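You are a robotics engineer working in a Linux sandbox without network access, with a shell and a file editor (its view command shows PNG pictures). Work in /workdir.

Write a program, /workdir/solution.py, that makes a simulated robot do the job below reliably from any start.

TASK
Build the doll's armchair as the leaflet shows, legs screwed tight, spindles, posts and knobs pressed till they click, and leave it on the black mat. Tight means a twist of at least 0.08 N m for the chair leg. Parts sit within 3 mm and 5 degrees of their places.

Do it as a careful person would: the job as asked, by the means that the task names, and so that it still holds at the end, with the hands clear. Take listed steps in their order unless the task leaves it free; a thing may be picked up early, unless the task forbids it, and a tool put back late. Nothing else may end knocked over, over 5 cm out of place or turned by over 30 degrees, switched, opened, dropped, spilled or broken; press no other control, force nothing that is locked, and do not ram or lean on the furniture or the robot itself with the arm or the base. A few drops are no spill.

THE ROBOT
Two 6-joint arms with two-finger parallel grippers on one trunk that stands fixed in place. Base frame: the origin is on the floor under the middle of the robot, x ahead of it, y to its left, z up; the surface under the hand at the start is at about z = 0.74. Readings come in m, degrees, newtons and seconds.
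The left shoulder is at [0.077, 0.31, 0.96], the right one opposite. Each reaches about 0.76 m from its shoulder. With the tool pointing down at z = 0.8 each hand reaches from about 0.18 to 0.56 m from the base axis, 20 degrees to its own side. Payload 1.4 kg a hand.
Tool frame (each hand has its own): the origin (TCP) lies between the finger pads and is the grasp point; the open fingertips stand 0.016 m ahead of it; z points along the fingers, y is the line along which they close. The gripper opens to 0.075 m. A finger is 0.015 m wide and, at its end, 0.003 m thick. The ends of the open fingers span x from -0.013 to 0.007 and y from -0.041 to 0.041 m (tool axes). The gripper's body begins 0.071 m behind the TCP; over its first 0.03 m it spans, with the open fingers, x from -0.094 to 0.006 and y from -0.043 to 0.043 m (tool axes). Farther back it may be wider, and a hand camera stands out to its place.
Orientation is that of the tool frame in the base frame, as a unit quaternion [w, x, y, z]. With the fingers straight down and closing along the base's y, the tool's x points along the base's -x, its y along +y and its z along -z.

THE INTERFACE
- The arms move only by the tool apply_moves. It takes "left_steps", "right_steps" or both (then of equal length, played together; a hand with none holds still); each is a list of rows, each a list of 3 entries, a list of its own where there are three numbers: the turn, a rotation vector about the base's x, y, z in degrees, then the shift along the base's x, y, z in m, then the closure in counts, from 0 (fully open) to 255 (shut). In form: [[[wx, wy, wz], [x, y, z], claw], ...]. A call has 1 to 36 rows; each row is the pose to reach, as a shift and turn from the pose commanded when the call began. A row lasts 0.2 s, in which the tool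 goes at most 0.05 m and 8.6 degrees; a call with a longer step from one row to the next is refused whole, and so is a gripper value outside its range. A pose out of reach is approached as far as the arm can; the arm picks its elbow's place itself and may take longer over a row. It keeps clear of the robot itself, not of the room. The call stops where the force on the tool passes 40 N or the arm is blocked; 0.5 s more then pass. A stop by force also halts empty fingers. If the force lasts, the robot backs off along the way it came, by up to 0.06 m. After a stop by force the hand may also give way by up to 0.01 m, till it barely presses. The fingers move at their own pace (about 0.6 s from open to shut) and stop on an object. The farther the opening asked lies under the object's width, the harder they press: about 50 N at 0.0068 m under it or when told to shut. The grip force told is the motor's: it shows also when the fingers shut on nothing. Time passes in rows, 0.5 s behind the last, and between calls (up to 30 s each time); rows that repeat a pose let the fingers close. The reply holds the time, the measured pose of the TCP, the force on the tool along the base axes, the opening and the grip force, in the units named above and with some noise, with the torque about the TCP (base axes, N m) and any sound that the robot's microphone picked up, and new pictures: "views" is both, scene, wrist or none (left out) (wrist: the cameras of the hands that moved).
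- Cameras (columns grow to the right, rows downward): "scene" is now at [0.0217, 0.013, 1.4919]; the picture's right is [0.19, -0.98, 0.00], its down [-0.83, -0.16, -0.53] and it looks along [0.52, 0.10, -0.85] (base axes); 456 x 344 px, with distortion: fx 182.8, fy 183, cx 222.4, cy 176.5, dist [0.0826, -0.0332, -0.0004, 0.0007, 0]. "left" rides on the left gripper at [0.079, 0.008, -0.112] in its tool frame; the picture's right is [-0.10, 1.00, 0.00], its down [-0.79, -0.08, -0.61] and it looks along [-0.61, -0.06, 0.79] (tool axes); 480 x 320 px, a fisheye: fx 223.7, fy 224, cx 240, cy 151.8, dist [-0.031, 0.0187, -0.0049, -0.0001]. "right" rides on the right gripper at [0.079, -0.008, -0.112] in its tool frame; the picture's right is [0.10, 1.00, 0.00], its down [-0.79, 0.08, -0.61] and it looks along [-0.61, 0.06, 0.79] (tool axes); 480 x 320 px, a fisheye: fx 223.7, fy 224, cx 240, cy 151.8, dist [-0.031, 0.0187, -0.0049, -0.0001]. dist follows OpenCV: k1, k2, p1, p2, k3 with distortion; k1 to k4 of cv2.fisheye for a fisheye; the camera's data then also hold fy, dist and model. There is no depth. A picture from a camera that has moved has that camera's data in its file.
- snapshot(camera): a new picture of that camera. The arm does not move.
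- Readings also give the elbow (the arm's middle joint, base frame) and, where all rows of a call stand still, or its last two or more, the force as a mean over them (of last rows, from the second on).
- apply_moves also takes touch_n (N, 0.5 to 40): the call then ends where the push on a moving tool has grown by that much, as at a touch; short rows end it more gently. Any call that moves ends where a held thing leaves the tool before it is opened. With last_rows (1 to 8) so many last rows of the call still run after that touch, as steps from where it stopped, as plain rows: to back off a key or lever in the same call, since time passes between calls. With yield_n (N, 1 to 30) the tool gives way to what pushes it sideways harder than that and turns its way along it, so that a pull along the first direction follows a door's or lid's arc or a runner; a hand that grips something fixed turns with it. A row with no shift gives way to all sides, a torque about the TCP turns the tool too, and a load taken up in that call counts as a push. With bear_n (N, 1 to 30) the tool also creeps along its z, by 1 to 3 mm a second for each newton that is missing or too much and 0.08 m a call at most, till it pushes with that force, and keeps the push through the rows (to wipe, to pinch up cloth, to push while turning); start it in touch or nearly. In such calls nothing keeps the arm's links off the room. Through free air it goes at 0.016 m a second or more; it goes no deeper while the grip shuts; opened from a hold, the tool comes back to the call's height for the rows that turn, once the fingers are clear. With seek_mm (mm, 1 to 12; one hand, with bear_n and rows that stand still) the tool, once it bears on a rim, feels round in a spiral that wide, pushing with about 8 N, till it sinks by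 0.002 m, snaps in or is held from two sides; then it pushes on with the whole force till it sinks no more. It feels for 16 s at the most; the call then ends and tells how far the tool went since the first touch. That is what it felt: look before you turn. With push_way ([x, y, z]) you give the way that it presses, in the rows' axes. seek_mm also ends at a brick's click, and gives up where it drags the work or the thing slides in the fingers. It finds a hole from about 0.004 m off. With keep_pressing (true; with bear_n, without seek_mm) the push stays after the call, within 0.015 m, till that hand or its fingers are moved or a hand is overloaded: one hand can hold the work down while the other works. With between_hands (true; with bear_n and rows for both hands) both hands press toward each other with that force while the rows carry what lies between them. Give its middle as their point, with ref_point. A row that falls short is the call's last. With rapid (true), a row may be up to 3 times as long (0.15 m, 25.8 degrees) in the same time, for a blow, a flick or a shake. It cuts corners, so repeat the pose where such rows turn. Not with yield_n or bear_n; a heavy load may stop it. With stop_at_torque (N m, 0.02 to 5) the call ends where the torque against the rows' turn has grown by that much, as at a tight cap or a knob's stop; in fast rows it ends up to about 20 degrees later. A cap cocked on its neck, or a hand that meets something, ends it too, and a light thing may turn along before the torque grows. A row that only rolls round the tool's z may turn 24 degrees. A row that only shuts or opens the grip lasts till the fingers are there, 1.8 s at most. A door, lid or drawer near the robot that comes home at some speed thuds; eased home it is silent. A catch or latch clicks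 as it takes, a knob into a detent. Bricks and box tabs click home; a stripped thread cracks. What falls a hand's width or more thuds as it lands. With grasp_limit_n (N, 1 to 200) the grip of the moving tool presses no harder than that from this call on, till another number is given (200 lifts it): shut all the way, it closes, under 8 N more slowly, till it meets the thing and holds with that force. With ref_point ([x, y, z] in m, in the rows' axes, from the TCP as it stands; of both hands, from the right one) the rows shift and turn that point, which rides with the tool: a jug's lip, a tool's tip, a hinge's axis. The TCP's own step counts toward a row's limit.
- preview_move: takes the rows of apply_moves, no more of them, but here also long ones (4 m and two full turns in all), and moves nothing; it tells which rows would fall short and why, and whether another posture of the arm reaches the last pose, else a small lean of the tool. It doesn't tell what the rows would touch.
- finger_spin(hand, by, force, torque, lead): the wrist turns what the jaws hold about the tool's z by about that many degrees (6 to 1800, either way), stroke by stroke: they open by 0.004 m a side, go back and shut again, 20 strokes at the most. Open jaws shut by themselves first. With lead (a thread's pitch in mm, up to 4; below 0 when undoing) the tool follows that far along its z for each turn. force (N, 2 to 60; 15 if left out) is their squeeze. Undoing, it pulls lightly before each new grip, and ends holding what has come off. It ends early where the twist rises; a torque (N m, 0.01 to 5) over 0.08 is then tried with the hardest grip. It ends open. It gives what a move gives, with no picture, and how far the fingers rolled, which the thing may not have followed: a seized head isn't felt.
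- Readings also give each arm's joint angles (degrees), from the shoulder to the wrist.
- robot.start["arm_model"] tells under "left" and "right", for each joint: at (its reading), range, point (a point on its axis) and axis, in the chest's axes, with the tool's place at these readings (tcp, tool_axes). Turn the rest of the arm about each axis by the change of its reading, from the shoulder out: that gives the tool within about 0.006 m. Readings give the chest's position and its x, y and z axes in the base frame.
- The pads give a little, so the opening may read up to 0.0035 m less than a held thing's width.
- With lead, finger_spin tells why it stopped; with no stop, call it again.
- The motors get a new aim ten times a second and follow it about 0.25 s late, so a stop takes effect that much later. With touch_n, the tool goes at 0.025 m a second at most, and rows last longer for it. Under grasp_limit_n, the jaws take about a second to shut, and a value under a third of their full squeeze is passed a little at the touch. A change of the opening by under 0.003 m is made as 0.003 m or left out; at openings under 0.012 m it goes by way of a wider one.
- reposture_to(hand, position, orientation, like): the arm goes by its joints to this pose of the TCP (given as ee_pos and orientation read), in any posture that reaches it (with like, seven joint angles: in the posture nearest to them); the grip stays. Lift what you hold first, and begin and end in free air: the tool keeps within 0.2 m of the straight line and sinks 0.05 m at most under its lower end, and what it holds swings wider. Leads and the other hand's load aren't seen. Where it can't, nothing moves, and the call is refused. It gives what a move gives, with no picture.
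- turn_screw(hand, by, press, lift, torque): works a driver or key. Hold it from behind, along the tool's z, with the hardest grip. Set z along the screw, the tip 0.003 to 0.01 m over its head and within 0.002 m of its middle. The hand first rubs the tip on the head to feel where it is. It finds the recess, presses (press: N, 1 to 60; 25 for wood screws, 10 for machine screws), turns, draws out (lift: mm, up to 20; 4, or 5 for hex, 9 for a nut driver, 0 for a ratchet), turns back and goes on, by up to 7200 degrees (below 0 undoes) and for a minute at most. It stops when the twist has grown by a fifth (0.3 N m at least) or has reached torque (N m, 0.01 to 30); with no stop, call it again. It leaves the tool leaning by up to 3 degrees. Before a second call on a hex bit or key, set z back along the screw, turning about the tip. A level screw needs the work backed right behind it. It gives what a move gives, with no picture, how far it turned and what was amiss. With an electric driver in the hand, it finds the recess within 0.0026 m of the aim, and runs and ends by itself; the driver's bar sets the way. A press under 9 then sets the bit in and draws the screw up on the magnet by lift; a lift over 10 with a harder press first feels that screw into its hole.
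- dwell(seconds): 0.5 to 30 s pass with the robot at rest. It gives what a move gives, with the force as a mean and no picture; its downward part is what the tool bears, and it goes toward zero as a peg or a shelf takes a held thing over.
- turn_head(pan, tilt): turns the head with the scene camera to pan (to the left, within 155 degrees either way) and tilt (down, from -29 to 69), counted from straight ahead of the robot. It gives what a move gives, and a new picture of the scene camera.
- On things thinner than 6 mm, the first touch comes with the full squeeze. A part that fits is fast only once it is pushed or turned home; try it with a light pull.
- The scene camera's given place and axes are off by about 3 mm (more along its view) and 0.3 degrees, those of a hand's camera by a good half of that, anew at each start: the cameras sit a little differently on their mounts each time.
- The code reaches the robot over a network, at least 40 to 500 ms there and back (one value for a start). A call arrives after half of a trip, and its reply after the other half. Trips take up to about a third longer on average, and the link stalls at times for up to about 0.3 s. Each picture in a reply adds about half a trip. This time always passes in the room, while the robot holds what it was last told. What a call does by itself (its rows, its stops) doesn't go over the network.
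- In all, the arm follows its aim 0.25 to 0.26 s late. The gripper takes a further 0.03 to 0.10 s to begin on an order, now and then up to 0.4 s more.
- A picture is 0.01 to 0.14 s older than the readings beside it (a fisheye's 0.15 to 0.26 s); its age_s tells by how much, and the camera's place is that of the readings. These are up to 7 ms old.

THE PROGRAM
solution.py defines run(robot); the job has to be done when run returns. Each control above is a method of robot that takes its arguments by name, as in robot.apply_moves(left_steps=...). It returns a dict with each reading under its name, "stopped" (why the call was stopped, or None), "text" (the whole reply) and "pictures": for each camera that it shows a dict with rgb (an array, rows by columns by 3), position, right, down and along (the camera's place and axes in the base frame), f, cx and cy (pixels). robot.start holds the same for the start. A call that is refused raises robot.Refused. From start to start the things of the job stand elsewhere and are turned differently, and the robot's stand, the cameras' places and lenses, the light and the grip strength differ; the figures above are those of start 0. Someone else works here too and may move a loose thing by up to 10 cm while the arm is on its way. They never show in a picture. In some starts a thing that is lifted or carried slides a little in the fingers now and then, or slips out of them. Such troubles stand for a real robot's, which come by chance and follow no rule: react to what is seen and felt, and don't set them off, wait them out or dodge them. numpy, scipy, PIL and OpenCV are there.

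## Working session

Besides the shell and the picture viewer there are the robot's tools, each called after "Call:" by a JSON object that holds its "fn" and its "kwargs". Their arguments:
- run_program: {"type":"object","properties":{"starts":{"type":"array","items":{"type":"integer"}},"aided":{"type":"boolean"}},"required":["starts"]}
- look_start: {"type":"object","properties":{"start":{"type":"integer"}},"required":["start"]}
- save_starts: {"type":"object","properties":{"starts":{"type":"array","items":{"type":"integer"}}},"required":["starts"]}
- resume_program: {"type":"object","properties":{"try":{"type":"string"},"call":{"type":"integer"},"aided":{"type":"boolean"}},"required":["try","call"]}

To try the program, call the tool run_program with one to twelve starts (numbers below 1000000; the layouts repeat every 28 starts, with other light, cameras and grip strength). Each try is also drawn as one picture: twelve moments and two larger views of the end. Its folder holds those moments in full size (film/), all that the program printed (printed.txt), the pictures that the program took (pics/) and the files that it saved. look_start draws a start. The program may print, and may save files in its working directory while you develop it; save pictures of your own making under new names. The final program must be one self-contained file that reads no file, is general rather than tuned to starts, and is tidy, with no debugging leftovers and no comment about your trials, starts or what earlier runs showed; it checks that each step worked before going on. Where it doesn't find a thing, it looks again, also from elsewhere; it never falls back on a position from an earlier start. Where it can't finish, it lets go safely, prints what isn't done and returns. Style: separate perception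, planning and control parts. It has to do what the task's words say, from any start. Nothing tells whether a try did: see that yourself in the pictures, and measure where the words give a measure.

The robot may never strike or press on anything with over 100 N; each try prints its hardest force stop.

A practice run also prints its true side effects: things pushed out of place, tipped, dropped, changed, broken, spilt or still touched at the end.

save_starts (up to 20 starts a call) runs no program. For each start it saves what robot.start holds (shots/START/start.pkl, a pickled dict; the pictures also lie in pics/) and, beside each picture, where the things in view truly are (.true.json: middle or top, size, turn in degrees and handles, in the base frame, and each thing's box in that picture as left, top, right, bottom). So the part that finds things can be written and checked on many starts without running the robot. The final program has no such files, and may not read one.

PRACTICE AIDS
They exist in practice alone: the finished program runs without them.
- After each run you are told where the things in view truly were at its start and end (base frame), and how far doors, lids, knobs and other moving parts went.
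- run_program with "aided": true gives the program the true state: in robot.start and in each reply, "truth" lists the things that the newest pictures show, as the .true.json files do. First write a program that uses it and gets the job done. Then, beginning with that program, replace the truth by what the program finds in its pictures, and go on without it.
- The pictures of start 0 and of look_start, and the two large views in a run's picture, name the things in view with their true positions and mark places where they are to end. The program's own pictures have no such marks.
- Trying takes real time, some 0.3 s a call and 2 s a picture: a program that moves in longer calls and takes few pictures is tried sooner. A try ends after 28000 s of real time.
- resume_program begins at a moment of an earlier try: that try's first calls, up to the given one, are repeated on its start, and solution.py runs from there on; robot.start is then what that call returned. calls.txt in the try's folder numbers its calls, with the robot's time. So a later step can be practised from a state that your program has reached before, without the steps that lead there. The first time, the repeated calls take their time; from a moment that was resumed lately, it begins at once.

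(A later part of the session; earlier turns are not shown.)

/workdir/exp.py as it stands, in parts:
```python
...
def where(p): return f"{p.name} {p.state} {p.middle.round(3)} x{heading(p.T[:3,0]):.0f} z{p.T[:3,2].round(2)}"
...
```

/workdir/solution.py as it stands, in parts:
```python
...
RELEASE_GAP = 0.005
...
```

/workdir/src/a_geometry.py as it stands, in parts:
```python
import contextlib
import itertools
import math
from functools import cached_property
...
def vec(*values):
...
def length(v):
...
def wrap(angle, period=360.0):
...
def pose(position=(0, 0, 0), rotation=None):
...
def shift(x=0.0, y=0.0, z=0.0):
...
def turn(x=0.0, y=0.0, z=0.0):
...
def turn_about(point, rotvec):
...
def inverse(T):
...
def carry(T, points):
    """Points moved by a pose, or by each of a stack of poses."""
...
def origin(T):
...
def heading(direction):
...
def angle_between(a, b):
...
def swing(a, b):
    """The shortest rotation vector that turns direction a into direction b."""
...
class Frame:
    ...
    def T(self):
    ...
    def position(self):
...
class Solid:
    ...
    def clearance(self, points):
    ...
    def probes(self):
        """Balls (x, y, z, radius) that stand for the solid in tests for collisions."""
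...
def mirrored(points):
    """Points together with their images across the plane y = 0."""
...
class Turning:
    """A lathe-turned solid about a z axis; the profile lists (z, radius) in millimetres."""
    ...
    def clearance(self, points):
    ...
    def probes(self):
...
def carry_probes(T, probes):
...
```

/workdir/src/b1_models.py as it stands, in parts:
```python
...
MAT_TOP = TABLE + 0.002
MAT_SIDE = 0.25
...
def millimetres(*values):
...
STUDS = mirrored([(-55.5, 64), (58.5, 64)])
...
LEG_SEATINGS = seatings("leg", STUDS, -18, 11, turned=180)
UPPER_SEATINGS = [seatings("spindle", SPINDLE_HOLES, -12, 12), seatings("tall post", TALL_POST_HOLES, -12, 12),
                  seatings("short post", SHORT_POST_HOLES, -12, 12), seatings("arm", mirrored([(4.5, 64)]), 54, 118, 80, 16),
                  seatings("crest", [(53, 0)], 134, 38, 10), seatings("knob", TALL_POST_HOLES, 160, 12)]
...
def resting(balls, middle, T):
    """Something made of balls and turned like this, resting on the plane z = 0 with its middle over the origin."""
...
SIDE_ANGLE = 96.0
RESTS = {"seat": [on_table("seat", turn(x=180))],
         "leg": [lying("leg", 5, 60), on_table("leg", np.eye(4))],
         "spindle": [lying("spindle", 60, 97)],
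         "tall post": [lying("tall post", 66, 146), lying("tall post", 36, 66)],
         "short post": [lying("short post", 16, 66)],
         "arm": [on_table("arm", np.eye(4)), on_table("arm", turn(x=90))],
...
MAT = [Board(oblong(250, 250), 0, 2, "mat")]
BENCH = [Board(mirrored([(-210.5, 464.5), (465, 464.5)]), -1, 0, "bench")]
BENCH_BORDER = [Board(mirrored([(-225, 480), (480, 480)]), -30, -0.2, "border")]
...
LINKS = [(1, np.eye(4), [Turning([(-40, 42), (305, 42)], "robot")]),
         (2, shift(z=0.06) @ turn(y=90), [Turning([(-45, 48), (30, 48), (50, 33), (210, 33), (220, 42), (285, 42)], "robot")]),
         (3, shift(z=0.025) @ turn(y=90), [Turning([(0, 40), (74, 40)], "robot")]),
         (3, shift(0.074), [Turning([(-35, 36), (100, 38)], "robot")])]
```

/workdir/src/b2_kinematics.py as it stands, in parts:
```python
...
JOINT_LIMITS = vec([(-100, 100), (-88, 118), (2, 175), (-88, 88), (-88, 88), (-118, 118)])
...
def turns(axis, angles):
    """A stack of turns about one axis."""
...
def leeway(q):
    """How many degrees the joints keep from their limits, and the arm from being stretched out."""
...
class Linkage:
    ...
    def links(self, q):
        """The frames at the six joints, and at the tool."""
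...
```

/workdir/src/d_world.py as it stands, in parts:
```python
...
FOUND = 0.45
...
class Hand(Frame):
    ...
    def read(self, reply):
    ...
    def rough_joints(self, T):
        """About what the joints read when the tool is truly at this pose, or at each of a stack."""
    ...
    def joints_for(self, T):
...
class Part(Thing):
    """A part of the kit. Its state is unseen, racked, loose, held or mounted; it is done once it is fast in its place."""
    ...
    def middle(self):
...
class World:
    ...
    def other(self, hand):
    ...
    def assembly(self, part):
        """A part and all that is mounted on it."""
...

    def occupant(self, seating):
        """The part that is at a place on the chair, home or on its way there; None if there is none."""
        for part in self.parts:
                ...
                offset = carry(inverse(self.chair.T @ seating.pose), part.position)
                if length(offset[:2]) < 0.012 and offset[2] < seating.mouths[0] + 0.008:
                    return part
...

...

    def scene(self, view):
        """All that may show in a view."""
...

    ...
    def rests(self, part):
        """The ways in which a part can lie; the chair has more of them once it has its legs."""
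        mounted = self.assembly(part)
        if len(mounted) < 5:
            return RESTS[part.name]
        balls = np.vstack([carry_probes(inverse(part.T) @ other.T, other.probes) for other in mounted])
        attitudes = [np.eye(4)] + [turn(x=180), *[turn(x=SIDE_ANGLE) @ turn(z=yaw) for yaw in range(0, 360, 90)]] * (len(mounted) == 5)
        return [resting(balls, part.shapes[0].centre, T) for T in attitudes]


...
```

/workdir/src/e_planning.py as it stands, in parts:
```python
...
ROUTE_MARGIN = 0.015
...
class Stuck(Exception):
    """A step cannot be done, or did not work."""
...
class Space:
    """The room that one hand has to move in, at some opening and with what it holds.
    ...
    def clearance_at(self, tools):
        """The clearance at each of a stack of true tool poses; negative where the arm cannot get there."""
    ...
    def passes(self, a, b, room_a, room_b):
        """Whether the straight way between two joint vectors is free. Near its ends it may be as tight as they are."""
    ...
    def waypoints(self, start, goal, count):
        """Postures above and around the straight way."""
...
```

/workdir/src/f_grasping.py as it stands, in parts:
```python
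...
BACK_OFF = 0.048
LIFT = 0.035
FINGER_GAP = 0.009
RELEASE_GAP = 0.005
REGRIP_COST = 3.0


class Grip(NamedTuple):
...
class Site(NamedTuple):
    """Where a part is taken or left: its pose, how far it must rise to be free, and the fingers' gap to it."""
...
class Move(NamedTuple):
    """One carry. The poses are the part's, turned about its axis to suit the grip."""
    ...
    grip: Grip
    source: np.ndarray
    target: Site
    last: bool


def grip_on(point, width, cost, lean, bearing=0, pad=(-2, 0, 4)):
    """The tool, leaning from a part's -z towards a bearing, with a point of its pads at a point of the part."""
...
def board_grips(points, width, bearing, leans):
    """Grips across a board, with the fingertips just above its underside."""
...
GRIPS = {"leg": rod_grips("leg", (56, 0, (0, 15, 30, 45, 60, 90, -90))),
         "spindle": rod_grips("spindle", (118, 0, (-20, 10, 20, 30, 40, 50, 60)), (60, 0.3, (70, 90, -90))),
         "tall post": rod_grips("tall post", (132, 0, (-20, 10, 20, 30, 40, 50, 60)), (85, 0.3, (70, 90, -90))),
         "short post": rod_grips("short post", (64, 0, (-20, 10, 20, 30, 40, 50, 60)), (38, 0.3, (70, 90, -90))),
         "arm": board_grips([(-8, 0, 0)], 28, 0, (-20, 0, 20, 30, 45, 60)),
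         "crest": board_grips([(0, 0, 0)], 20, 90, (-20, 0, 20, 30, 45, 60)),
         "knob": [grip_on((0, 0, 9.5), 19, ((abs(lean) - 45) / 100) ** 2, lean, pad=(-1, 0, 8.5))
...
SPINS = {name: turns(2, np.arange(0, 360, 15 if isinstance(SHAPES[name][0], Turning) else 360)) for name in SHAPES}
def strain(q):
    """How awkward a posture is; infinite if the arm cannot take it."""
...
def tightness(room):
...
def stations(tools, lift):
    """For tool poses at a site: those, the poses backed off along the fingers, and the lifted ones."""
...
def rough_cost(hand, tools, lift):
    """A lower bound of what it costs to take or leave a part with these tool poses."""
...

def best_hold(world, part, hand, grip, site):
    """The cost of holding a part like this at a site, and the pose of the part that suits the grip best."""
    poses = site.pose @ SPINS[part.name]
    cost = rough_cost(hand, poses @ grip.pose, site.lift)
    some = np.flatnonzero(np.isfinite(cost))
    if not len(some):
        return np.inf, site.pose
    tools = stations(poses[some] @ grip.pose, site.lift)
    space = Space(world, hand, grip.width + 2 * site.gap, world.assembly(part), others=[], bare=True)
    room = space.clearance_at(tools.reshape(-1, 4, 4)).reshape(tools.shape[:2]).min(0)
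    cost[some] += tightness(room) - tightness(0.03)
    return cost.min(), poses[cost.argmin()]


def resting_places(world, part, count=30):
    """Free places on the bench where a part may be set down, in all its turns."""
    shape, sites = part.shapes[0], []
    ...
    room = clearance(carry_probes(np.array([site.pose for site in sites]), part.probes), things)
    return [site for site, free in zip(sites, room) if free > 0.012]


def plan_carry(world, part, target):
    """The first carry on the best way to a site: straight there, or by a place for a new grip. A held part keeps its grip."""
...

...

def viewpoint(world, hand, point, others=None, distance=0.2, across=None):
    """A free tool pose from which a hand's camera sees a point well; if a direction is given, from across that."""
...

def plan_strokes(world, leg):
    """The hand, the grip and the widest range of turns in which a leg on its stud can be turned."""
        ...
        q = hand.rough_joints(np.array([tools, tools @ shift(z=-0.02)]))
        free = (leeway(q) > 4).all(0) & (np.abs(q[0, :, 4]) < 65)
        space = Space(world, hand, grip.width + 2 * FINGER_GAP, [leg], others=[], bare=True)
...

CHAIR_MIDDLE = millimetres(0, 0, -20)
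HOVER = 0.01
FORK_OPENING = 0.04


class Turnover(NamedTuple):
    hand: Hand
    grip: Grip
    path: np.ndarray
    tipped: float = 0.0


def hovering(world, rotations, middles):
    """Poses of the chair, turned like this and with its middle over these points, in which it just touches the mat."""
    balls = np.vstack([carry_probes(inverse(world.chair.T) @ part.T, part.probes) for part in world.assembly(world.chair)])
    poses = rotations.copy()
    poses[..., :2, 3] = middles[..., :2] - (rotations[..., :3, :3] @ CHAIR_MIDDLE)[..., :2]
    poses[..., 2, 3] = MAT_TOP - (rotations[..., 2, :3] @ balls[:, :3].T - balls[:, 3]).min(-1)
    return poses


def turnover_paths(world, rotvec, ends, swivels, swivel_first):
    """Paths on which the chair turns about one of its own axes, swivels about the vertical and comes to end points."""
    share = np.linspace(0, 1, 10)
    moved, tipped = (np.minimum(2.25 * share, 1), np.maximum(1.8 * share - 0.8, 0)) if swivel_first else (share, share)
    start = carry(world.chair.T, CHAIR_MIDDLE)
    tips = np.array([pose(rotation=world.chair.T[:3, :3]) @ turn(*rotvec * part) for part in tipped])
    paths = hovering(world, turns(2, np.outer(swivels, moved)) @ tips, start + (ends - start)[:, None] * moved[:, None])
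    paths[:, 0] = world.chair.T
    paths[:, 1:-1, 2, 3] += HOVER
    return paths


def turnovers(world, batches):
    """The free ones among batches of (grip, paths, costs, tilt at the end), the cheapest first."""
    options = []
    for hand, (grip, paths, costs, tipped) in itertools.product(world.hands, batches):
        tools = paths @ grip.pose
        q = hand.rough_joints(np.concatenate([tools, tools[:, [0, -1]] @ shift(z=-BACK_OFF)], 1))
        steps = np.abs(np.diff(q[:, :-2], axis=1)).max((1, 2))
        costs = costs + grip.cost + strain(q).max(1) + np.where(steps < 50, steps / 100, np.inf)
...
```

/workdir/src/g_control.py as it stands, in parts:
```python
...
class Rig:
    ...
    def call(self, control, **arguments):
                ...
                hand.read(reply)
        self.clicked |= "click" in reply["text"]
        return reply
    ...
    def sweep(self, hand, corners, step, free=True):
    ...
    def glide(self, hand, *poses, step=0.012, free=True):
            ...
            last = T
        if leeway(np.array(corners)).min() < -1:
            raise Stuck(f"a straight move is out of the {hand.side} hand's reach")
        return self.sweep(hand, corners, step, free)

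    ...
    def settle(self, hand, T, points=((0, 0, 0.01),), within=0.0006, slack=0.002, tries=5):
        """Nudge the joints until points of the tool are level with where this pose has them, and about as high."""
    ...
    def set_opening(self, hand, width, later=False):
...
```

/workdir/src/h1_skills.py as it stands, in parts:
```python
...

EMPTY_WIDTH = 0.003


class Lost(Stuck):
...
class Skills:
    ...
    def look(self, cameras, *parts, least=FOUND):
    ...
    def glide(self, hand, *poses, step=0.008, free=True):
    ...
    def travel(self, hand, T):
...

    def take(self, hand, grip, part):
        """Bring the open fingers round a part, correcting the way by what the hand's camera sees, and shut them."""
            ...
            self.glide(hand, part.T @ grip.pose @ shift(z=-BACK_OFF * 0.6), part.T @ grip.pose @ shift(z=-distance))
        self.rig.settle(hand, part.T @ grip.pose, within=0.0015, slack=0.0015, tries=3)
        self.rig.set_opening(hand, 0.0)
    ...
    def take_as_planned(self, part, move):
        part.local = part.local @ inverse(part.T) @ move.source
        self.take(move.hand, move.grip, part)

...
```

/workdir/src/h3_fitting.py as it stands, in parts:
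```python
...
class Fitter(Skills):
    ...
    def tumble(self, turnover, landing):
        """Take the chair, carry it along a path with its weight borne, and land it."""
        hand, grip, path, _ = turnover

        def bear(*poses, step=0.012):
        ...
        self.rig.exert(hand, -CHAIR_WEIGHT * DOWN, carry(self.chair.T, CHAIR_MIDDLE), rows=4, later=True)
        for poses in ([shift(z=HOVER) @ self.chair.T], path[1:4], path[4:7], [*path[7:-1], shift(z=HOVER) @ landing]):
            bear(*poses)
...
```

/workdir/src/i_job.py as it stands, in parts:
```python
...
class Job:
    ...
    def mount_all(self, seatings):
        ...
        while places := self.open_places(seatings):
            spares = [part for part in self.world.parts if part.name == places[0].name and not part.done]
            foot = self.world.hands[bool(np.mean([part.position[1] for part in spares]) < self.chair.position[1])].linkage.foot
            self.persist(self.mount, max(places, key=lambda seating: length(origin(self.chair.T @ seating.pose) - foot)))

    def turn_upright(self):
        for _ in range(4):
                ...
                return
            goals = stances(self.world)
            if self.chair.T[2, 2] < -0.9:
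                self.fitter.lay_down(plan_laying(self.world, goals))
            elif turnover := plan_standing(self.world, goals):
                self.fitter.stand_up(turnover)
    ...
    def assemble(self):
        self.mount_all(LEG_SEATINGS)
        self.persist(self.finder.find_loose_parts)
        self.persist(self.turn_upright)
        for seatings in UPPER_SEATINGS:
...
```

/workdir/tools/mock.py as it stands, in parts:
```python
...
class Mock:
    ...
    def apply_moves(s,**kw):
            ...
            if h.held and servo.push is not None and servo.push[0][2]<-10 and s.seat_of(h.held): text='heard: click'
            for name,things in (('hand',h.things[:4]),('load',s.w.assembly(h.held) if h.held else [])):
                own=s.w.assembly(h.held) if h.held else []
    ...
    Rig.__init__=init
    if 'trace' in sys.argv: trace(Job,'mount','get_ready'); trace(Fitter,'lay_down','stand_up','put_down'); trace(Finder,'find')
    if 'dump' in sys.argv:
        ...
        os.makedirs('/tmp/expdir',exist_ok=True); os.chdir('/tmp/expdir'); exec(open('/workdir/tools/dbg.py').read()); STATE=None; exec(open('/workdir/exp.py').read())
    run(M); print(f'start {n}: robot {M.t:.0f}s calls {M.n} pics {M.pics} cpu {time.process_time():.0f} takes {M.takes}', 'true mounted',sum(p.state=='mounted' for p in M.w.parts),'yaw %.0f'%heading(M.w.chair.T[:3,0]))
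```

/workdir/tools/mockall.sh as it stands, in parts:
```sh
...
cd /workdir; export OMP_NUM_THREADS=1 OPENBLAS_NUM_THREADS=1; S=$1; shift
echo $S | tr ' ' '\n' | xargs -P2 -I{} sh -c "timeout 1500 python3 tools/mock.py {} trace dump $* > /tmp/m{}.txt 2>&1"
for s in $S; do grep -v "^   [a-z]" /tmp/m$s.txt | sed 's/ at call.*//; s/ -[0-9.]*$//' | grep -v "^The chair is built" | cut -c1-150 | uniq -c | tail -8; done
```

```bash
cd /workdir; cp -r src bak/src_1500; python3 - <<'E'
p='src/f_grasping.py'; s=open(p).read()
head=s[:s.index('CHAIR_MIDDLE = ')]
tail='''CHAIR_MIDDLE = millimetres(0, 0, -20)
HOVER = 0.01
FORK_OPENING = 0.04
SIDES = (0, 90, 180, 270)


class Turnover(NamedTuple):
    cost: float
    hand: Hand
    grip: Grip
    path: np.ndarray
    tipped: float = 0.0


def cheapest(options):
    return sorted((option for option in options if np.isfinite(option.cost)), key=lambda option: option.cost)


def hovering(world, rotations, middles):
    """Poses of the chair, turned like this and with its middle over these points, in which it just touches the mat."""
    balls = world.balls(world.chair)
    poses = rotations.copy()
    poses[..., :2, 3] = middles[..., :2] - (rotations[..., :3, :3] @ CHAIR_MIDDLE)[..., :2]
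    poses[..., 2, 3] = MAT_TOP - (rotations[..., 2, :3] @ balls[:, :3].T - balls[:, 3]).min(-1)
    return poses


def turnover_paths(world, rotvec, ends, swivels, swivel_first):
    """Paths on which the chair turns about one of its own axes, swivels about the vertical and comes to end points."""
    share = np.linspace(0, 1, 13)
    moved, tipped = np.clip([2.4 * share - 0.2, 2 * share - 1] if swivel_first else [1.2 * share - 0.1] * 2, 0, 1)
    start = carry(world.chair.T, CHAIR_MIDDLE)
    tips = np.array([pose(rotation=world.chair.T[:3, :3]) @ turn(*rotvec * part) for part in tipped])
    paths = hovering(world, turns(2, np.outer(swivels, moved)) @ tips, start + (ends - start)[:, None] * moved[:, None])
    paths[:, 0] = world.chair.T
    paths[:, 1:-1, 2, 3] += HOVER + 0.025 * (1 - tipped[1:-1]) * swivel_first
    return paths


def path_costs(hand, grip, paths):
    """How awkward it is to carry the chair along each of some paths."""
    q = hand.rough_joints(np.concatenate([paths[:, :1] @ grip.pose @ shift(z=-BACK_OFF), paths @ grip.pose], 1))
    steps = np.abs(np.diff(q, axis=1)).max((1, 2))
    return strain(q).max(1) + np.where(steps < 50, steps / 100, np.inf)


def is_free(world, option, exits):
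    """Whether the hand and the chair touch nothing on a path, nor the hand when it is backed off at some of its poses."""
    space = Space(world, option.hand, option.grip.width + 2 * FINGER_GAP, world.assembly(world.chair), others=[], bare=True)
    tools = option.path @ option.grip.pose
    if space.clearance_at(np.concatenate([tools, tools[exits] @ shift(z=-BACK_OFF)])).min() < 0.006:
        return False
    room = clearance(carry_probes(option.path, world.balls(world.chair)), space.obstacles)
    return room[1:].min() > min(0.01, room[0] - 0.001)


def stances(world):
    """Upright poses of the chair with all its feet on the mat, and how hard the rest of the job is in each."""
    offsets = np.linspace(-0.044, 0.044, 9)
    middles = vec([world.station.position + (x, y, 0) for x in offsets for y in offsets])
    yaws = turns(2, np.arange(-75, 61, 15))
    poses = hovering(world, np.repeat(yaws, len(middles), 0), np.tile(middles, (len(yaws), 1)))
    feet = carry(inverse(world.station.T) @ poses, millimetres([(x, y, 0) for x, y in STUDS]))
    edge = MAT_SIDE / 2 - np.abs(feet[..., :2]).max((1, 2))
    poses, costs = poses[edge > 0.016][::2], 0.02 / edge[edge > 0.016][::2]
    for seating in sum(UPPER_SEATINGS[1:], []):
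        places, hardness = (poses @ seating.pose)[:, None] @ SPINS[seating.name][::3], []
        for hand, grip in itertools.product(world.hands, GRIPS[seating.name]):
            if grip.cost < AWKWARD:
                cost = rough_cost(hand, (places @ grip.pose).reshape(-1, 4, 4), seating.mouths[0] + 0.02)
                hardness.append(cost.reshape(len(poses), -1).min(1) + grip.cost + 2 * (hand is not world.hand_for(seating.name)))
        costs += np.min(hardness, axis=0).clip(0, 20) / 2
    return poses, costs


def lying_side(chair):
    """For the chair on its side: the bearing, in its own axes, of the seat's edge that is uppermost."""
    return 90 * round(heading(chair.T[2, :3]) / 90) % 360


def tipped_back(side, angle):
    """The upright chair, in its own axes, tipped so that one side rises and the feet of the other stay down."""
    return turn_about(turn(z=side)[:3, :3] @ millimetres(-70 if side % 180 else -63, 0, -118), turn(z=side - 90)[:3, 0] * angle)


def lowering(chair, tool, side, tipped):
    """The chair's pose on its four feet, and the tool's way there while the raised edge of the seat rests on one finger."""
    poses = chair @ inverse(tipped_back(side, tipped)) @ np.array([tipped_back(side, angle) for angle in np.linspace(tipped, 0, 4)])
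    edge = carry(poses, turn(z=side)[:3, 0][None] * 0.08 + (0, 0, -0.018))[:, 0]
    return poses[-1], [shift(z=tipped / 5000) @ pose(point - edge[0]) @ tool for point in edge[1:]]


def landings(world, goals, side):
    """The free ways to set the chair on two feet by one edge of its seat, the best first. Their paths are the last pose alone."""
    rim, (poses, costs), options = turn(z=side) @ shift(0.074 if side % 180 else 0.067, 0, -0.009), goals, []
    for hand in world.hands:
        space = Space(world, hand, FORK_OPENING, world.assembly(world.chair), others=[], bare=True)
        for slant, roll, tipped in itertools.product((-20, 0, 20), (90, -90), (12, 20, 24)):
            grip, tilt = Grip(rim @ turn(z=slant) @ turn(y=-90) @ turn(z=roll), 0.018, abs(slant) / 40), tipped_back(side, tipped)
            low = lowering(tilt, tilt @ grip.pose, side, tipped)[1][-1]
            tools = poses[:, None] @ np.array([tilt @ grip.pose, low, low @ shift(z=-0.035)])
            cost = costs + grip.cost + tipped / 30 + strain(hand.rough_joints(tools)).max(1)
            some = np.argsort(cost)[:min(30, np.isfinite(cost).sum())]
            room = space.clearance_at(tools[some].reshape(-1, 4, 4)).reshape(-1, 3).min(1)
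            options += [Turnover(cost[i] + extra, hand, grip, poses[i:i + 1] @ tilt, tipped) for i, extra in zip(some, 2 * tightness(room - 0.004))]
    return cheapest(options)


def plan_standing(world, ways):
    """How to stand up the chair that lies on its side, by one of some landings; None if there is no way."""
    options = []
    for way in ways[:120]:
        end = way.path[-1]
        rotvec = swing(end[2, :3], world.chair.T[2, :3])
        swivels = wrap(heading(end[:3, 0]) - heading((world.chair.T @ turn(*rotvec))[:3, 0])) + vec(0, 360, -360)
        swivels = swivels[np.abs(swivels) < 215]
        paths = turnover_paths(world, rotvec, np.tile(carry(end, CHAIR_MIDDLE), (len(swivels), 1)), swivels, True)
        costs = way.cost + path_costs(way.hand, way.grip, paths) / 2 + np.abs(swivels) / 300
        options += [way._replace(cost=cost, path=path) for cost, path in zip(costs, paths)]
    return next((option for option in cheapest(options)[:40] if is_free(world, option, [0])), None)


def layings(world, side):
    """Ways to lay the upturned chair down with one side uppermost. It hangs from the leg that its weight tightens."""
    ends, swivels = map(vec, zip(*[(world.station.position + (x, y, 0), swivel) for x in (-0.035, 0, 0.035) for y in (-0.035, 0, 0.035)
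                                   for swivel in range(-60, 61, 20)]))
    downward, axis = turn(z=side + 180)[:3, 0], turn(z=side + 90)[:3, 0]
    leg = min(LEG_SEATINGS, key=lambda seating: origin(seating.pose) @ (downward - axis))
    paths = turnover_paths(world, axis * SIDE_ANGLE, ends, swivels, False)
    costs = np.abs(swivels) / 100 + 8 * np.linalg.norm(origin(paths[:, -1])[:, :2] - world.station.position[:2], axis=1)
    options = []
    for hand, lean, bearing in itertools.product(world.hands, (-60, -45, 45, 60), range(0, 360, 30)):
        grip = grip_on((0, 0, 54), 23, 0.3 * (lean < 0), lean, bearing)
        grip = grip._replace(pose=leg.pose @ grip.pose)
        options += [Turnover(cost, hand, grip, path) for cost, path in zip(costs + grip.cost + path_costs(hand, grip, paths), paths)]
    return (option for option in cheapest(options)[:400] if is_free(world, option, [0, -1]))


def plan_laying(world, goals):
    """How to lay the upturned chair on its side so that it can then be stood up best."""
    upturned, plans = world.chair.local, []
    for side, ways in sorted(((side, ways) for side in SIDES if (ways := landings(world, goals, side))), key=lambda item: item[1][0].cost):
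        if plans and min(plan.cost for plan in plans) < ways[0].cost + 2:
            break
        tried = []
        for option in layings(world, side):
            if not any(np.allclose(option.path[-1], end) for end in tried):
                tried.append(option.path[-1])
                world.chair.local = option.path[-1]
                onward = plan_standing(world, ways)
                world.chair.local = upturned
                plans += [option._replace(cost=option.cost + onward.cost)] if onward else []
                if len(tried) == 12 or onward and len(tried) >= 4:
                    break
    if not plans:
        raise Stuck("no way to turn the chair over")
    return cheapest(plans)[0]
'''
open(p,'w').write(head+tail)
p='src/d_world.py'; s=open(p).read()
s=s.replace('''    def occupant(self, seating):
        """The part that is at a place on the chair, home or on its way there; None if there is none."""''','''    def balls(self, part):
        """Balls that stand for a part and all that is mounted on it, in its own axes."""
        return np.vstack([carry_probes(inverse(part.T) @ other.T, other.probes) for other in self.assembly(part)])

    def hand_for(self, name):
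        """The hand on the side where the spare parts of a kind are."""
        sides = [part.position[1] for part in self.parts if part.name == name and part.state in ("racked", "loose")]
        return self.hands[sum(sides) < 0]

    def occupant(self, seating):
        """The part that is in a place on the chair, home or not; None if there is none."""''')
s=s.replace("length(offset[:2]) < 0.012 and offset[2] < seating.mouths[0] + 0.008","length(offset[:2]) < 0.012 and offset[2] < seating.mouths[0] - 0.003")
s=s.replace('''        mounted = self.assembly(part)
        if len(mounted) < 5:
            return RESTS[part.name]
        balls = np.vstack([carry_probes(inverse(part.T) @ other.T, other.probes) for other in mounted])
        attitudes = [np.eye(4)] + [turn(x=180), *[turn(x=SIDE_ANGLE) @ turn(z=yaw) for yaw in range(0, 360, 90)]] * (len(mounted) == 5)
        return [resting(balls, part.shapes[0].centre, T) for T in attitudes]''','''        count = len(self.assembly(part))
        if count < 5:
            return RESTS[part.name]
        attitudes = [np.eye(4)] + [turn(x=180), *[turn(x=SIDE_ANGLE) @ turn(z=yaw) for yaw in range(0, 360, 90)]] * (count == 5)
        return [resting(self.balls(part), part.shapes[0].centre, T) for T in attitudes]''')
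open(p,'w').write(s)
E
```

```text
(no output)
```

```bash
cd /workdir; python3 - <<'E'
p='src/f_grasping.py'; s=open(p).read()
s=s.replace("REGRIP_COST = 3.0\n","REGRIP_COST = 3.0\nAWKWARD = 1.0\n")
s=s.replace('''    source: np.ndarray
    target: Site''','''    source: Site
    target: Site''')
s=s.replace('''board_grips([(-8, 0, 0)], 28, 0, (-20, 0, 20, 30, 45, 60)),''','''board_grips([(-8, 0, 0), (-28, 0, 1), (22, 0, 1), (-48, 0, 2), (48, 0, 2)], 28, 0, (-20, 0, 20, 30, 40, 49)),''')
s=s.replace('''board_grips([(0, 0, 0)], 20, 90, (-20, 0, 20, 30, 45, 60)),''','''board_grips([(0, 0, 0)] + mirrored([(0, 30, 1), (0, 62, 2)]), 20, 90, (-20, 0, 20, 30, 40, 49, 60)),''')
a=s.index('def best_hold'); b=s.index('def resting_places')
s=s[:a]+'''def best_hold(world, part, hand, grip, site):
    """The cost of holding a part like this at a site, and the site with the turn of the part and the gap that suit best."""
    poses = site.pose @ SPINS[part.name]
    rough = rough_cost(hand, poses @ grip.pose, site.lift)
    poses, rough, best = poses[np.isfinite(rough)], rough[np.isfinite(rough)], (np.inf, site)
    tools = stations(poses @ grip.pose, site.lift)
    for gap, extra in ((site.gap, 0), (0.45 * site.gap, 1.0)):
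        if len(poses) and best[0] > rough.min() + extra:
            space = Space(world, hand, grip.width + 2 * gap, world.assembly(part), others=[], bare=True)
            room = space.clearance_at(tools.reshape(-1, 4, 4)).reshape(tools.shape[:2]).min(0)
            cost = rough + extra + tightness(room) - tightness(0.03)
            best = min(best, (cost.min(), site._replace(pose=poses[cost.argmin()], gap=gap)), key=lambda hold: hold[0])
    return best


'''+s[b:]
a=s.index('def plan_carry'); b=s.index('def viewpoint')
s=s[:a]+'''class Holds:
    """What it costs to hold a part in each way at some sites, the first being where it is. Bounds are made exact as needed."""

    def __init__(self, world, part):
        self.world, self.part, held = world, part, part.state == "held"
        self.options = [(part.parent, Grip(inverse(part.local), part.parent.width, 0))] if held else []
        self.options += [(hand, grip) for hand in world.hands for grip in GRIPS[part.name]]
        self.sites, self.costs, self.exact = [], np.zeros((len(self.options), 0)), {}
        self.add([Site(part.T, LIFT)])
        if held:
            self.costs[0, 0], self.costs[1:, 0], self.exact[0, 0] = -1, np.inf, self.sites[0]

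    def add(self, sites):
        """Take up more sites. Gives their numbers."""
        poses = np.array([site.pose for site in sites])[:, None] @ SPINS[self.part.name]
        bounds = [rough_cost(hand, (poses @ grip.pose).reshape(-1, 4, 4), sites[0].lift).reshape(len(sites), -1).min(1) + grip.cost / 2
                  for hand, grip in self.options]
        self.sites, self.costs = self.sites + sites, np.hstack([self.costs, bounds])
        return np.arange(len(self.sites))[-len(sites):]

    def are_exact(self, *entries):
        """Whether the costs of these pairs of option and site are exact. If not, one more of them is made so."""
        for option, site in entries:
            if (option, site) not in self.exact:
                cost, self.exact[option, site] = best_hold(self.world, self.part, *self.options[option], self.sites[site])
                self.costs[option, site] = cost + self.options[option][1].cost / 2
                return False
        return True

    def move(self, option, site, last):
        return Move(*self.options[option], self.exact[option, 0], self.exact[option, site], last)

    def direct(self, *sites):
        """The least cost of keeping one grip at these sites, and that option."""
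        while True:
            total = self.costs[:, sites].sum(1)
            if not np.isfinite(total.min()) or self.are_exact(*[(total.argmin(), site) for site in sites]):
                return total.min(), total.argmin()

    def detour(self, places, target=None, limit=np.inf):
        """The best carry to a place from which a new grip leads on, to a target if one is given; None if that costs over a limit."""
        extra, places = vec([place.cost for place in places]), self.add(places)
        while True:
            there = self.costs[:, :1] + self.costs[:, places]
            onward = self.costs[:, places] + (0 if target is None else self.costs[:, [target]])
            total = there.min(0) + np.minimum(onward.min(0), 30 + extra) + extra
            best = total.argmin()
            first, second = there[:, best].argmin(), onward[:, best].argmin()
            if total[best] >= limit:
                return None
            if self.are_exact((first, 0), (second, target or 0), (first, places[best]), (second, places[best])):
                return self.move(first, places[best], False)


def plan_carry(world, part, target):
    """The first carry on the best way to a site: straight there, or by a place for a new grip. A held part keeps its grip."""
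    holds = Holds(world, part)
    target = holds.add([target])[0]
    cost, option = holds.direct(0, target)
    if cost > REGRIP_COST + 2 and np.isfinite(holds.direct(target)[0]):
        if move := holds.detour(resting_places(world, part), target, cost - REGRIP_COST):
            return move
    if np.isfinite(cost):
        return holds.move(option, target, True)
    raise Stuck(f"no way to bring the {part.name} to its place")


def plan_clearing(world, part):
    """A carry to a better place for a loose part that the built chair would make hard to get at; None if that is of no use."""
    holds, later = Holds(world, part), world.foreseen()
    hardness = -1 if part.state == "held" else Holds(later, part).direct(0)[0]
    if part.state != "held" and not hardness > holds.direct(0)[0] + 1.5:
        return None
    later.parts += [other for other in world.parts if other not in later.parts]
    return holds.detour([place for place in resting_places(later, part) if length(origin(place.pose) - world.station.position) > 0.22])


'''+s[b:]
s=s.replace("hardness = -1 if part.state == \"held\" else Holds(later, part).direct(0)[0]\n    if part.state != \"held\" and not hardness > holds.direct(0)[0] + 1.5:","if part.state != \"held\" and not Holds(later, part).direct(0)[0] > holds.direct(0)[0] + 1.5:")
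s=s.replace('''    return [site for site, free in zip(sites, room) if free > 0.012]''','''    return [site for site, free in zip(sites, room) if free > 0.018]''')
open(p,'w').write(s)

p='src/d_world.py'; s=open(p).read()
s=s.replace('''    def scene(self, view):''','''    def foreseen(self):
        """The world as it may be near the end: the racks are empty, and the chair stands anywhere on the mat."""
        later, chair = copy.copy(self), Part("seat", self.station.T, state="loose")
        chair.shapes = CHAIR_ROOM
        later.parts = [chair] + [part for part in self.parts[1:] if part.state == "loose"]
        return later

    def scene(self, view):''')
open(p,'w').write(s)
p='src/a_geometry.py'; s=open(p).read(); s=s.replace("import contextlib\n","import contextlib\nimport copy\n"); open(p,'w').write(s)
p='src/b1_models.py'; s=open(p).read()
s=s.replace('BENCH = [Board','CHAIR_ROOM = [Turning([(0, 120), (100, 135), (190, 135), (200, 115), (300, 115)], None)]\nBENCH = [Board',1); open(p,'w').write(s)

p='src/g_control.py'; s=open(p).read()
s=s.replace('''self.clicked |= "click" in reply["text"]''','''self.clicked |= "click" in reply["text"] or "snap" in reply["text"].replace("snapshot", "")''')
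s=s.replace('''        if leeway(np.array(corners)).min() < -1:
            raise Stuck(f"a straight move is out of the {hand.side} hand's reach")
        return self.sweep(hand, corners, step, free)''','''        corners = np.array(corners)
        free_play = leeway(corners)
        if free_play[-1] < -3 or (free_play < -3).sum() > 2:
            raise Stuck(f"a straight move is out of the {hand.side} hand's reach")
        return self.sweep(hand, np.clip(corners[free_play >= -3], *JOINT_LIMITS.T), step, free)''')
open(p,'w').write(s)

p='src/h1_skills.py'; s=open(p).read()
a=s.index('    def take(self'); b=s.index('        self.rig.settle(hand, part.T @ grip.pose, within')
s=s[:a]+'''    def take(self, hand, grip, part, gap=FINGER_GAP):
        """Bring the open fingers round a part, correcting the way by what the hand's camera sees, and shut them."""
        def tool(distance):
            return part.T @ grip.pose @ shift(z=-distance)

        self.make_way(hand, stations(tool(0), LIFT))
        if hand.width > grip.width + 2 * gap + 0.004:
            self.rig.set_opening(hand, grip.width + 2 * gap)
        self.travel(hand, tool(BACK_OFF))
        self.rig.set_opening(hand, grip.width + 2 * gap)
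        self.look([hand.side], part)
        self.glide(hand, tool(0.6 * BACK_OFF))
        self.look([hand.side], part, least=SURE if part.state == "loose" else FOUND)
        if gap < FINGER_GAP:
            self.rig.settle(hand, tool(0.6 * BACK_OFF), within=0.001, tries=3)
        self.glide(hand, tool(0.6 * BACK_OFF), tool(0))
'''+s[b:]
s=s.replace("self.rig.settle(hand, part.T @ grip.pose, within=0.0015","self.rig.settle(hand, tool(0), within=0.0015")
s=s.replace('''inverse(part.T) @ move.source
        self.take(move.hand, move.grip, part)''','''inverse(part.T) @ move.source.pose
        self.take(move.hand, move.grip, part, move.source.gap)''')
s=s.replace("EMPTY_WIDTH = 0.003\n","EMPTY_WIDTH = 0.003\nSURE = 0.5\n")
open(p,'w').write(s)

p='src/i_job.py'; s=open(p).read()
s=s.replace('''            spares = [part for part in self.world.parts if part.name == places[0].name and not part.done]
            foot = self.world.hands[bool(np.mean([part.position[1] for part in spares]) < self.chair.position[1])].linkage.foot
''','''            foot = self.world.hand_for(places[0].name).linkage.foot
''')
s=s.replace('''            goals = stances(self.world)
            if self.chair.T[2, 2] < -0.9:
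                self.fitter.lay_down(plan_laying(self.world, goals))
            elif turnover := plan_standing(self.world, goals):''','''            goals = stances(self.world)
            if self.chair.T[2, 2] < -0.9:
                self.fitter.lay_down(plan_laying(self.world, goals))
            elif turnover := plan_standing(self.world, landings(self.world, goals, lying_side(self.chair))):''')
s=s.replace('''    def turn_upright(self):''','''    def clear_ground(self):
        """Move the loose parts that the chair would hem in."""
        for part in sorted(self.world.parts[1:], key=lambda part: part.state != "held"):
            while part.state in ("loose", "held") and (move := plan_clearing(self.world, part)):
                if part.state == "held":
                    self.fitter.put_down(part, move.target.pose)
                    break
                self.fitter.pick_up(part, move)

    def turn_upright(self):''')
s=s.replace('''        self.mount_all(LEG_SEATINGS)
        self.persist(self.finder.find_loose_parts)
''','''        self.persist(self.clear_ground)
        self.mount_all(LEG_SEATINGS)
        self.persist(self.finder.find_loose_parts)
        self.persist(self.clear_ground)
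''')
open(p,'w').write(s)

p='src/h3_fitting.py'; s=open(p).read()
s=s.replace("        hand, grip, path, _ = turnover\n","        hand, grip, path = turnover.hand, turnover.grip, turnover.path\n")
s=s.replace("for poses in ([shift(z=HOVER) @ self.chair.T], path[1:4], path[4:7], [*path[7:-1], shift(z=HOVER) @ landing]):","for poses in ([shift(z=HOVER) @ self.chair.T], path[1:5], path[5:9], [*path[9:-1], shift(z=HOVER) @ landing]):")
open(p,'w').write(s)

p='src/f_grasping.py'; s=open(p).read()
s=s.replace("free = (leeway(q) > 4).all(0) & (np.abs(q[0, :, 4]) < 65)","free = (leeway(q) > 4).all(0) & (np.abs(q[0, :, 4]) < 65) & (q[0, :, 2] > 44)")
open(p,'w').write(s)

# mock: fast mode
p='tools/mock.py'; s=open(p).read()
s=s.replace("            for name,things in (('hand'","            for name,things in () if 'fast' in sys.argv else (('hand'")
s=s.replace("    if 'trace' in sys.argv:","""    if 'fast' in sys.argv:
        def screw(self,leg,seating):
            t=min((p for p in M.w.parts if p.name=='leg'),key=lambda p:length(p.position-leg.position)); plan_strokes(self.world,leg); leg.local=seating.pose; leg.done=True
            M.w.chair.local=turn_about(t.position,(0,0,-M.rng.uniform(6,16)))@M.w.chair.local; self.world.track({},[self.chair]) or 0; self.chair.local=M.w.chair.T
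        Fitter.screw=screw
    if 'trace' in sys.argv:""")
s=s.replace("trace(Finder,'find')","trace(Finder,'find'); trace(Job,'turn_upright','clear_ground')")
s=s.replace("'yaw %.0f'%heading(M.w.chair.T[:3,0]))","'yaw %.0f'%heading(M.w.chair.T[:3,0]),(M.w.chair.position-M.w.station.position)[:2].round(3))")
open(p,'w').write(s)
E
tools/mockall.sh "0 5" fast; cat /tmp/m0.txt | cut -c1-150 | tr '\n' ';' | sed 's/  */ /g'
```

```text
      1     ~~~~~~~~~~~~~~^^^^^^^^^^^^^^
      1   File "/workdir/src/i_job.py", line 102, in mount_all
      1     foot = self.world.hand_for(places[0].name).linkage.foot
      1            ~~~~~~~~~~~~~~~~~~~^^^^^^^^^^^^^^^^
      1   File "/workdir/src/d_world.py", line 177, in hand_for
      1     return self.hands[sum(sides) < 0]
      1            ~~~~~~~~~~^^^^^^^^^^^^^^^^
      1 TypeError: list indices must be integers or slices, not numpy.bool
      1     ~~~~~~~~~~~~~~^^^^^^^^^^^^^^
      1   File "/workdir/src/i_job.py", line 102, in mount_all
      1     foot = self.world.hand_for(places[0].name).linkage.foot
      1            ~~~~~~~~~~~~~~~~~~~^^^^^^^^^^^^^^^^
      1   File "/workdir/src/d_world.py", line 177, in hand_for
      1     return self.hands[sum(sides) < 0]
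      1            ~~~~~~~~~~^^^^^^^^^^^^^^^^
      1 TypeError: list indices must be integers or slices, not numpy.bool
 find crest cpu 0 robot 6; find arm cpu 0 robot 5; find arm cpu 0 robot 6; find knob cpu 0 robot 5; find knob cpu 0 robot 6; get_ready cpu 2 robot 86; clear_ground cpu 2 robot 0;Traceback (most recent call last):; File "/workdir/tools/mock.py", line 160, in <module>; run(M); print(f'start {n}: robot {M.t:.0f}s calls {M.n} pics {M.pics} cpu {time.process_time():.0f} takes {M.takes}', 'true mounted',sum(p.state==; ~~~^^^; File "/workdir/src/i_job.py", line 165, in run; job.assemble(); ~~~~~~~~~~~~^^; File "/workdir/src/i_job.py", line 134, in assemble; self.mount_all(LEG_SEATINGS); ~~~~~~~~~~~~~~^^^^^^^^^^^^^^; File "/workdir/src/i_job.py", line 102, in mount_all; foot = self.world.hand_for(places[0].name).linkage.foot; ~~~~~~~~~~~~~~~~~~~^^^^^^^^^^^^^^^^; File "/workdir/src/d_world.py", line 177, in hand_for; return self.hands[sum(sides) < 0]; ~~~~~~~~~~^^^^^^^^^^^^^^^^;TypeError: list indices must be integers or slices, not numpy.bool;
```

```bash
cd /workdir; sed -i 's/return self.hands\[sum(sides) < 0\]/return self.hands[bool(sum(sides) < 0)]/' src/d_world.py; time tools/mockall.sh "0 5 12 15" fast; cat /tmp/m0.txt | cut -c1-150 | tr '\n' ';' | sed 's/  */ /g'
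```

```text
      6 Trouble: no way to bring the arm to its place
      1 Giving up: no way to bring the arm to its place
      1 Not done: 2 x arm, 1 x crest, 2 x knob
      1 start 0: robot 723s calls 360 pics 108 cpu 70 takes 13 true mounted 11 yaw -45 [-0. -0.]
      6 Trouble: no free way for the left hand
      1 Giving up: no free way for the left hand
      1 Not done: 1 x leg, 3 x spindle, 2 x tall post, 2 x short post, 2 x arm, 1 x crest, 2 x knob, standing the chair on the mat
      1 start 5: robot 273s calls 135 pics 38 cpu 85 takes 4 true mounted 3 yaw -35 [-0.004  0.012]
      1 start 12: robot 1158s calls 543 pics 155 cpu 169 takes 22 true mounted 16 yaw -75 [-0.021 -0.011]
      1 start 15: robot 1127s calls 539 pics 154 cpu 113 takes 22 true mounted 16 yaw -45 [-0. -0.]
 find crest cpu 0 robot 6; find arm cpu 0 robot 5; find arm cpu 0 robot 6; find knob cpu 0 robot 5; find knob cpu 0 robot 6; get_ready cpu 2 robot 86; clear_ground cpu 2 robot 0; mount leg cpu 9 robot 48; mount leg cpu 2 robot 35; mount leg cpu 3 robot 41; mount leg cpu 6 robot 34; clear_ground cpu 2 robot 0; lay_down left cpu 0 robot 46; stand_up left cpu 1 robot 54; turn_upright cpu 12 robot 101; mount spindle cpu 6 robot 57; mount spindle cpu 2 robot 43; mount spindle cpu 2 robot 43; mount tall post cpu 2 robot 47; mount tall post cpu 2 robot 42; mount short post cpu 7 robot 52; mount short post cpu 8 robot 54; mount arm cpu 0 robot 0;Trouble: no way to bring the arm to its place; mount arm cpu 0 robot 0;Trouble: no way to bring the arm to its place; mount arm cpu 0 robot 0;Trouble: no way to bring the arm to its place; mount arm cpu 0 robot 0;Trouble: no way to bring the arm to its place; mount arm cpu 0 robot 0;Trouble: no way to bring the arm to its place; mount arm cpu 0 robot 0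;Trouble: no way to bring the arm to its place;Giving up: no way to bring the arm to its place;Not done: 2 x arm, 1 x crest, 2 x knob;start 0: robot 723s calls 360 pics 108 cpu 70 takes 13 true mounted 11 yaw -45 [-0. -0.];real	4m7.499s
user	7m16.341s
sys	0m1.580s
```

```bash
cd /workdir; export OMP_NUM_THREADS=1; sed -i 's/^for n,k in .*/for n,k in ((0,1),(22,2),(5,1),(5,2),(19,3)):/' tools/t36.py; cat >> tools/t36.py <<'E'
    H=Holds(w,p); c,o=H.direct(0); print('   best',c,H.options[o][0].side,round(angle_between((p.T@H.options[o][1].pose)[:3,2],DOWN)),mm(origin(H.options[o][1].pose)))
    if n==0:
        for h in w.hands:
          for g in GRIPS['arm']:
            if g.cost>2.4 and round(angle_between((p.T@g.pose)[:3,2],DOWN))==49:
                T=stations((p.T@g.pose)[None],LIFT)[:,0]; q=h.rough_joints(T)
                if np.isfinite(q[0]).all(): print(h.side,mm(origin(g.pose)),q.round(0).tolist())
E
python3 tools/t36.py 2>&1 | sed 's/np.float64//g' | cut -c1-330; cat > tools/t37.py <<'E'
exec(open('/workdir/tools/libw.py').read())
w=loads(open(f'/tmp/mock{sys.argv[1]}.pkl','rb').read())
for h in w.hands:
    sp=Space(w,h); print(h.side,h.position.round(3),h.q.round(),h.held and h.held.name,mm(sp.clearance(h.q[None])),h.width)
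print([(p.name,p.state,p.middle.round(2).tolist()) for p in w.parts if p.name in('leg','seat','arm','knob','crest')])
E
python3 tools/t37.py 5; grep -v Trouble /tmp/m5.txt | tail -12 | tr '\n' ';'
```

```text
0 arm [ 0.588 -0.006  0.747] [('leaflet', 45)]
     [(((-0.1), 'camera', 'rack'), 'l', 40, -86), (((-13.7), 'camera', 'rack'), 'l', 49, -86), (((-14.7), 'camera', 'rack'), 'l', 49, -86)]
   best inf left 20 [-8.   0.  19.2]
left [48.   0.  16.8] [[-17.0, 73.0, 47.0, 37.0, -45.0, 59.0], [-16.0, 69.0, 50.0, 39.0, -45.0, 62.0], [-14.0, 67.0, 52.0, 42.0, -46.0, 64.0], [-17.0, 71.0, 47.0, 39.0, -45.0, 59.0], [-17.0, 69.0, 46.0, 42.0, -45.0, 59.0]]
22 arm [0.686 0.436 0.747] [('leaflet', 36)]
     [(((-1.2), 'finger', 'leaflet'), 'l', 49, 56), (((-4.4), 'finger', 'leaflet'), 'l', 40, 56), (((-6.5), 'finger', 'leaflet'), 'l', 49, 56)]
   best 3.6428287601548126 left 49 [22.   0.  16.8]
5 arm [0.295 0.216 0.747] []
     [(((7.4), 'finger', 'border'), 'l', 0, 57), (((7.4), 'finger', 'border'), 'l', 0, -123), (((7.4), 'finger', 'border'), 'l', 20, 57), (((7.4), 'finger', 'border'), 'l', 20, -123)]
   best 0.7306664846130044 left 0 [-8.   0.  18.5]
5 arm [0.534 0.04  0.747] [('leaflet', 33), ('rack', 25)]
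     [(((7.4), 'finger', 'border'), 'l', 20, -97), (((7.4), 'finger', 'border'), 'l', 30, -97), (((7.4), 'finger', 'border'), 'l', 0, 83), (((7.4), 'finger', 'border'), 'l', 20, -97)]
   best 1.0477408966400108 right 40 [-8.  0. 18.]
19 crest [ 0.599 -0.297  0.753] []
     [(((7.5), 'finger', 'border'), 'r', 20, -34), (((7.5), 'finger', 'border'), 'r', 30, -34), (((7.5), 'finger', 'border'), 'r', 40, -34), (((7.5), 'finger', 'border'), 'r', 0, -34)]
   best 0.8182565023801222 right 20 [ 0.   0.  19.2]
left [ 0.288 -0.013  0.872] [-54.  24.  99.  41.  -1.   4.] None [15.1] 0.04339
right [ 0.22 -0.47  1.03] [-51. -24. 114.  62.  10. -18.] None [30.] 0.02502222222222222
[('seat', 'loose', [0.38, -0.0, 0.75]), ('arm', 'loose', [0.3, 0.22, 0.75]), ('arm', 'loose', [0.36, 0.35, 0.75]), ('crest', 'loose', [0.27, -0.33, 0.75]), ('knob', 'loose', [0.39, 0.25, 0.75]), ('knob', 'loose', [0.27, 0.38, 0.75]), ('leg', 'mounted', [0.39, -0.09, 0.81]), ('leg', 'mounted', [0.46, 0.02, 0.81]), ('leg', 'mounted', [0.3, -0.03, 0.81]), ('leg', 'racked', [0.49, 0.32, 0.8])]
   mount leg cpu 3 robot 42;   mount leg cpu 4 robot 36;   mount leg cpu 5 robot 43;   mount leg cpu 11 robot 5;   mount leg cpu 10 robot 1;   mount leg cpu 10 robot 1;   mount leg cpu 10 robot 1;   mount leg cpu 10 robot 1;   mount leg cpu 10 robot 1;Giving up: no free way for the left hand;Not done: 1 x leg, 3 x spindle, 2 x tall post, 2 x short post, 2 x arm, 1 x crest, 2 x knob, standing the chair on the mat;start 5: robot 273s calls 135 pics 38 cpu 85 takes 4 true mounted 3 yaw -35 [-0.004  0.012];
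```

```bash
cd /workdir; export OMP_NUM_THREADS=1; cat >> tools/t37.py <<'E'
def parts_of(sp,q):
    hand=sp.hand; fr=hand.linkage.links(q[None]); tools=fr[-1]@sp.error
    st=[carry_probes(tools,g) for g in sp.groups]+[carry_probes(fr[j]@p,s[0].probes[:-16:6]) for j,p,s in LINKS[1:]]
    names=['finger','housing','camera']+['load']*(len(sp.groups)-3)+['fore','wrist','hand']
    return sorted((round(1000*float(clearance(s,[o]).min()),1),n,o.name) for s,n in zip(st,names) for o in sp.obstacles+sp.floor)[:3]
leg=[p for p in w.parts if p.name=='leg' and p.state=='racked'][0]
x=[s for s in LEG_SEATINGS if w.occupant(s) is None][0]
m=plan_carry(w,leg,Site(w.chair.T@x.pose,0.031,RELEASE_GAP)); h=m.hand; T=m.source.pose@m.grip.pose@shift(z=-BACK_OFF); g=h.joints_for(T); sp=Space(w,h)
print(h.side,m.last,g.round(),parts_of(sp,g),parts_of(sp,h.q))
v=sp.waypoints(h.q,g,400); r=sp.clearance(v); v,r=v[r>ROUTE_MARGIN],r[r>ROUTE_MARGIN]; er=sp.clearance(np.array([h.q,g]))
print(len(v),sum(sp.passes(h.q,a,er[0],b) for a,b in zip(v,r)),sum(sp.passes(a,g,b,er[1]) for a,b in zip(v,r)))
E
python3 tools/t37.py 5 | tail -2
```

```text
left True [ 3. 32. 92. 41. -1.  3.] [(14.0, 'finger', 'leg'), (30.0, 'camera', 'arm'), (30.0, 'camera', 'arm')] [(15.1, 'finger', 'leg'), (30.0, 'camera', 'arm'), (30.0, 'camera', 'arm')]
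315 59 40
```

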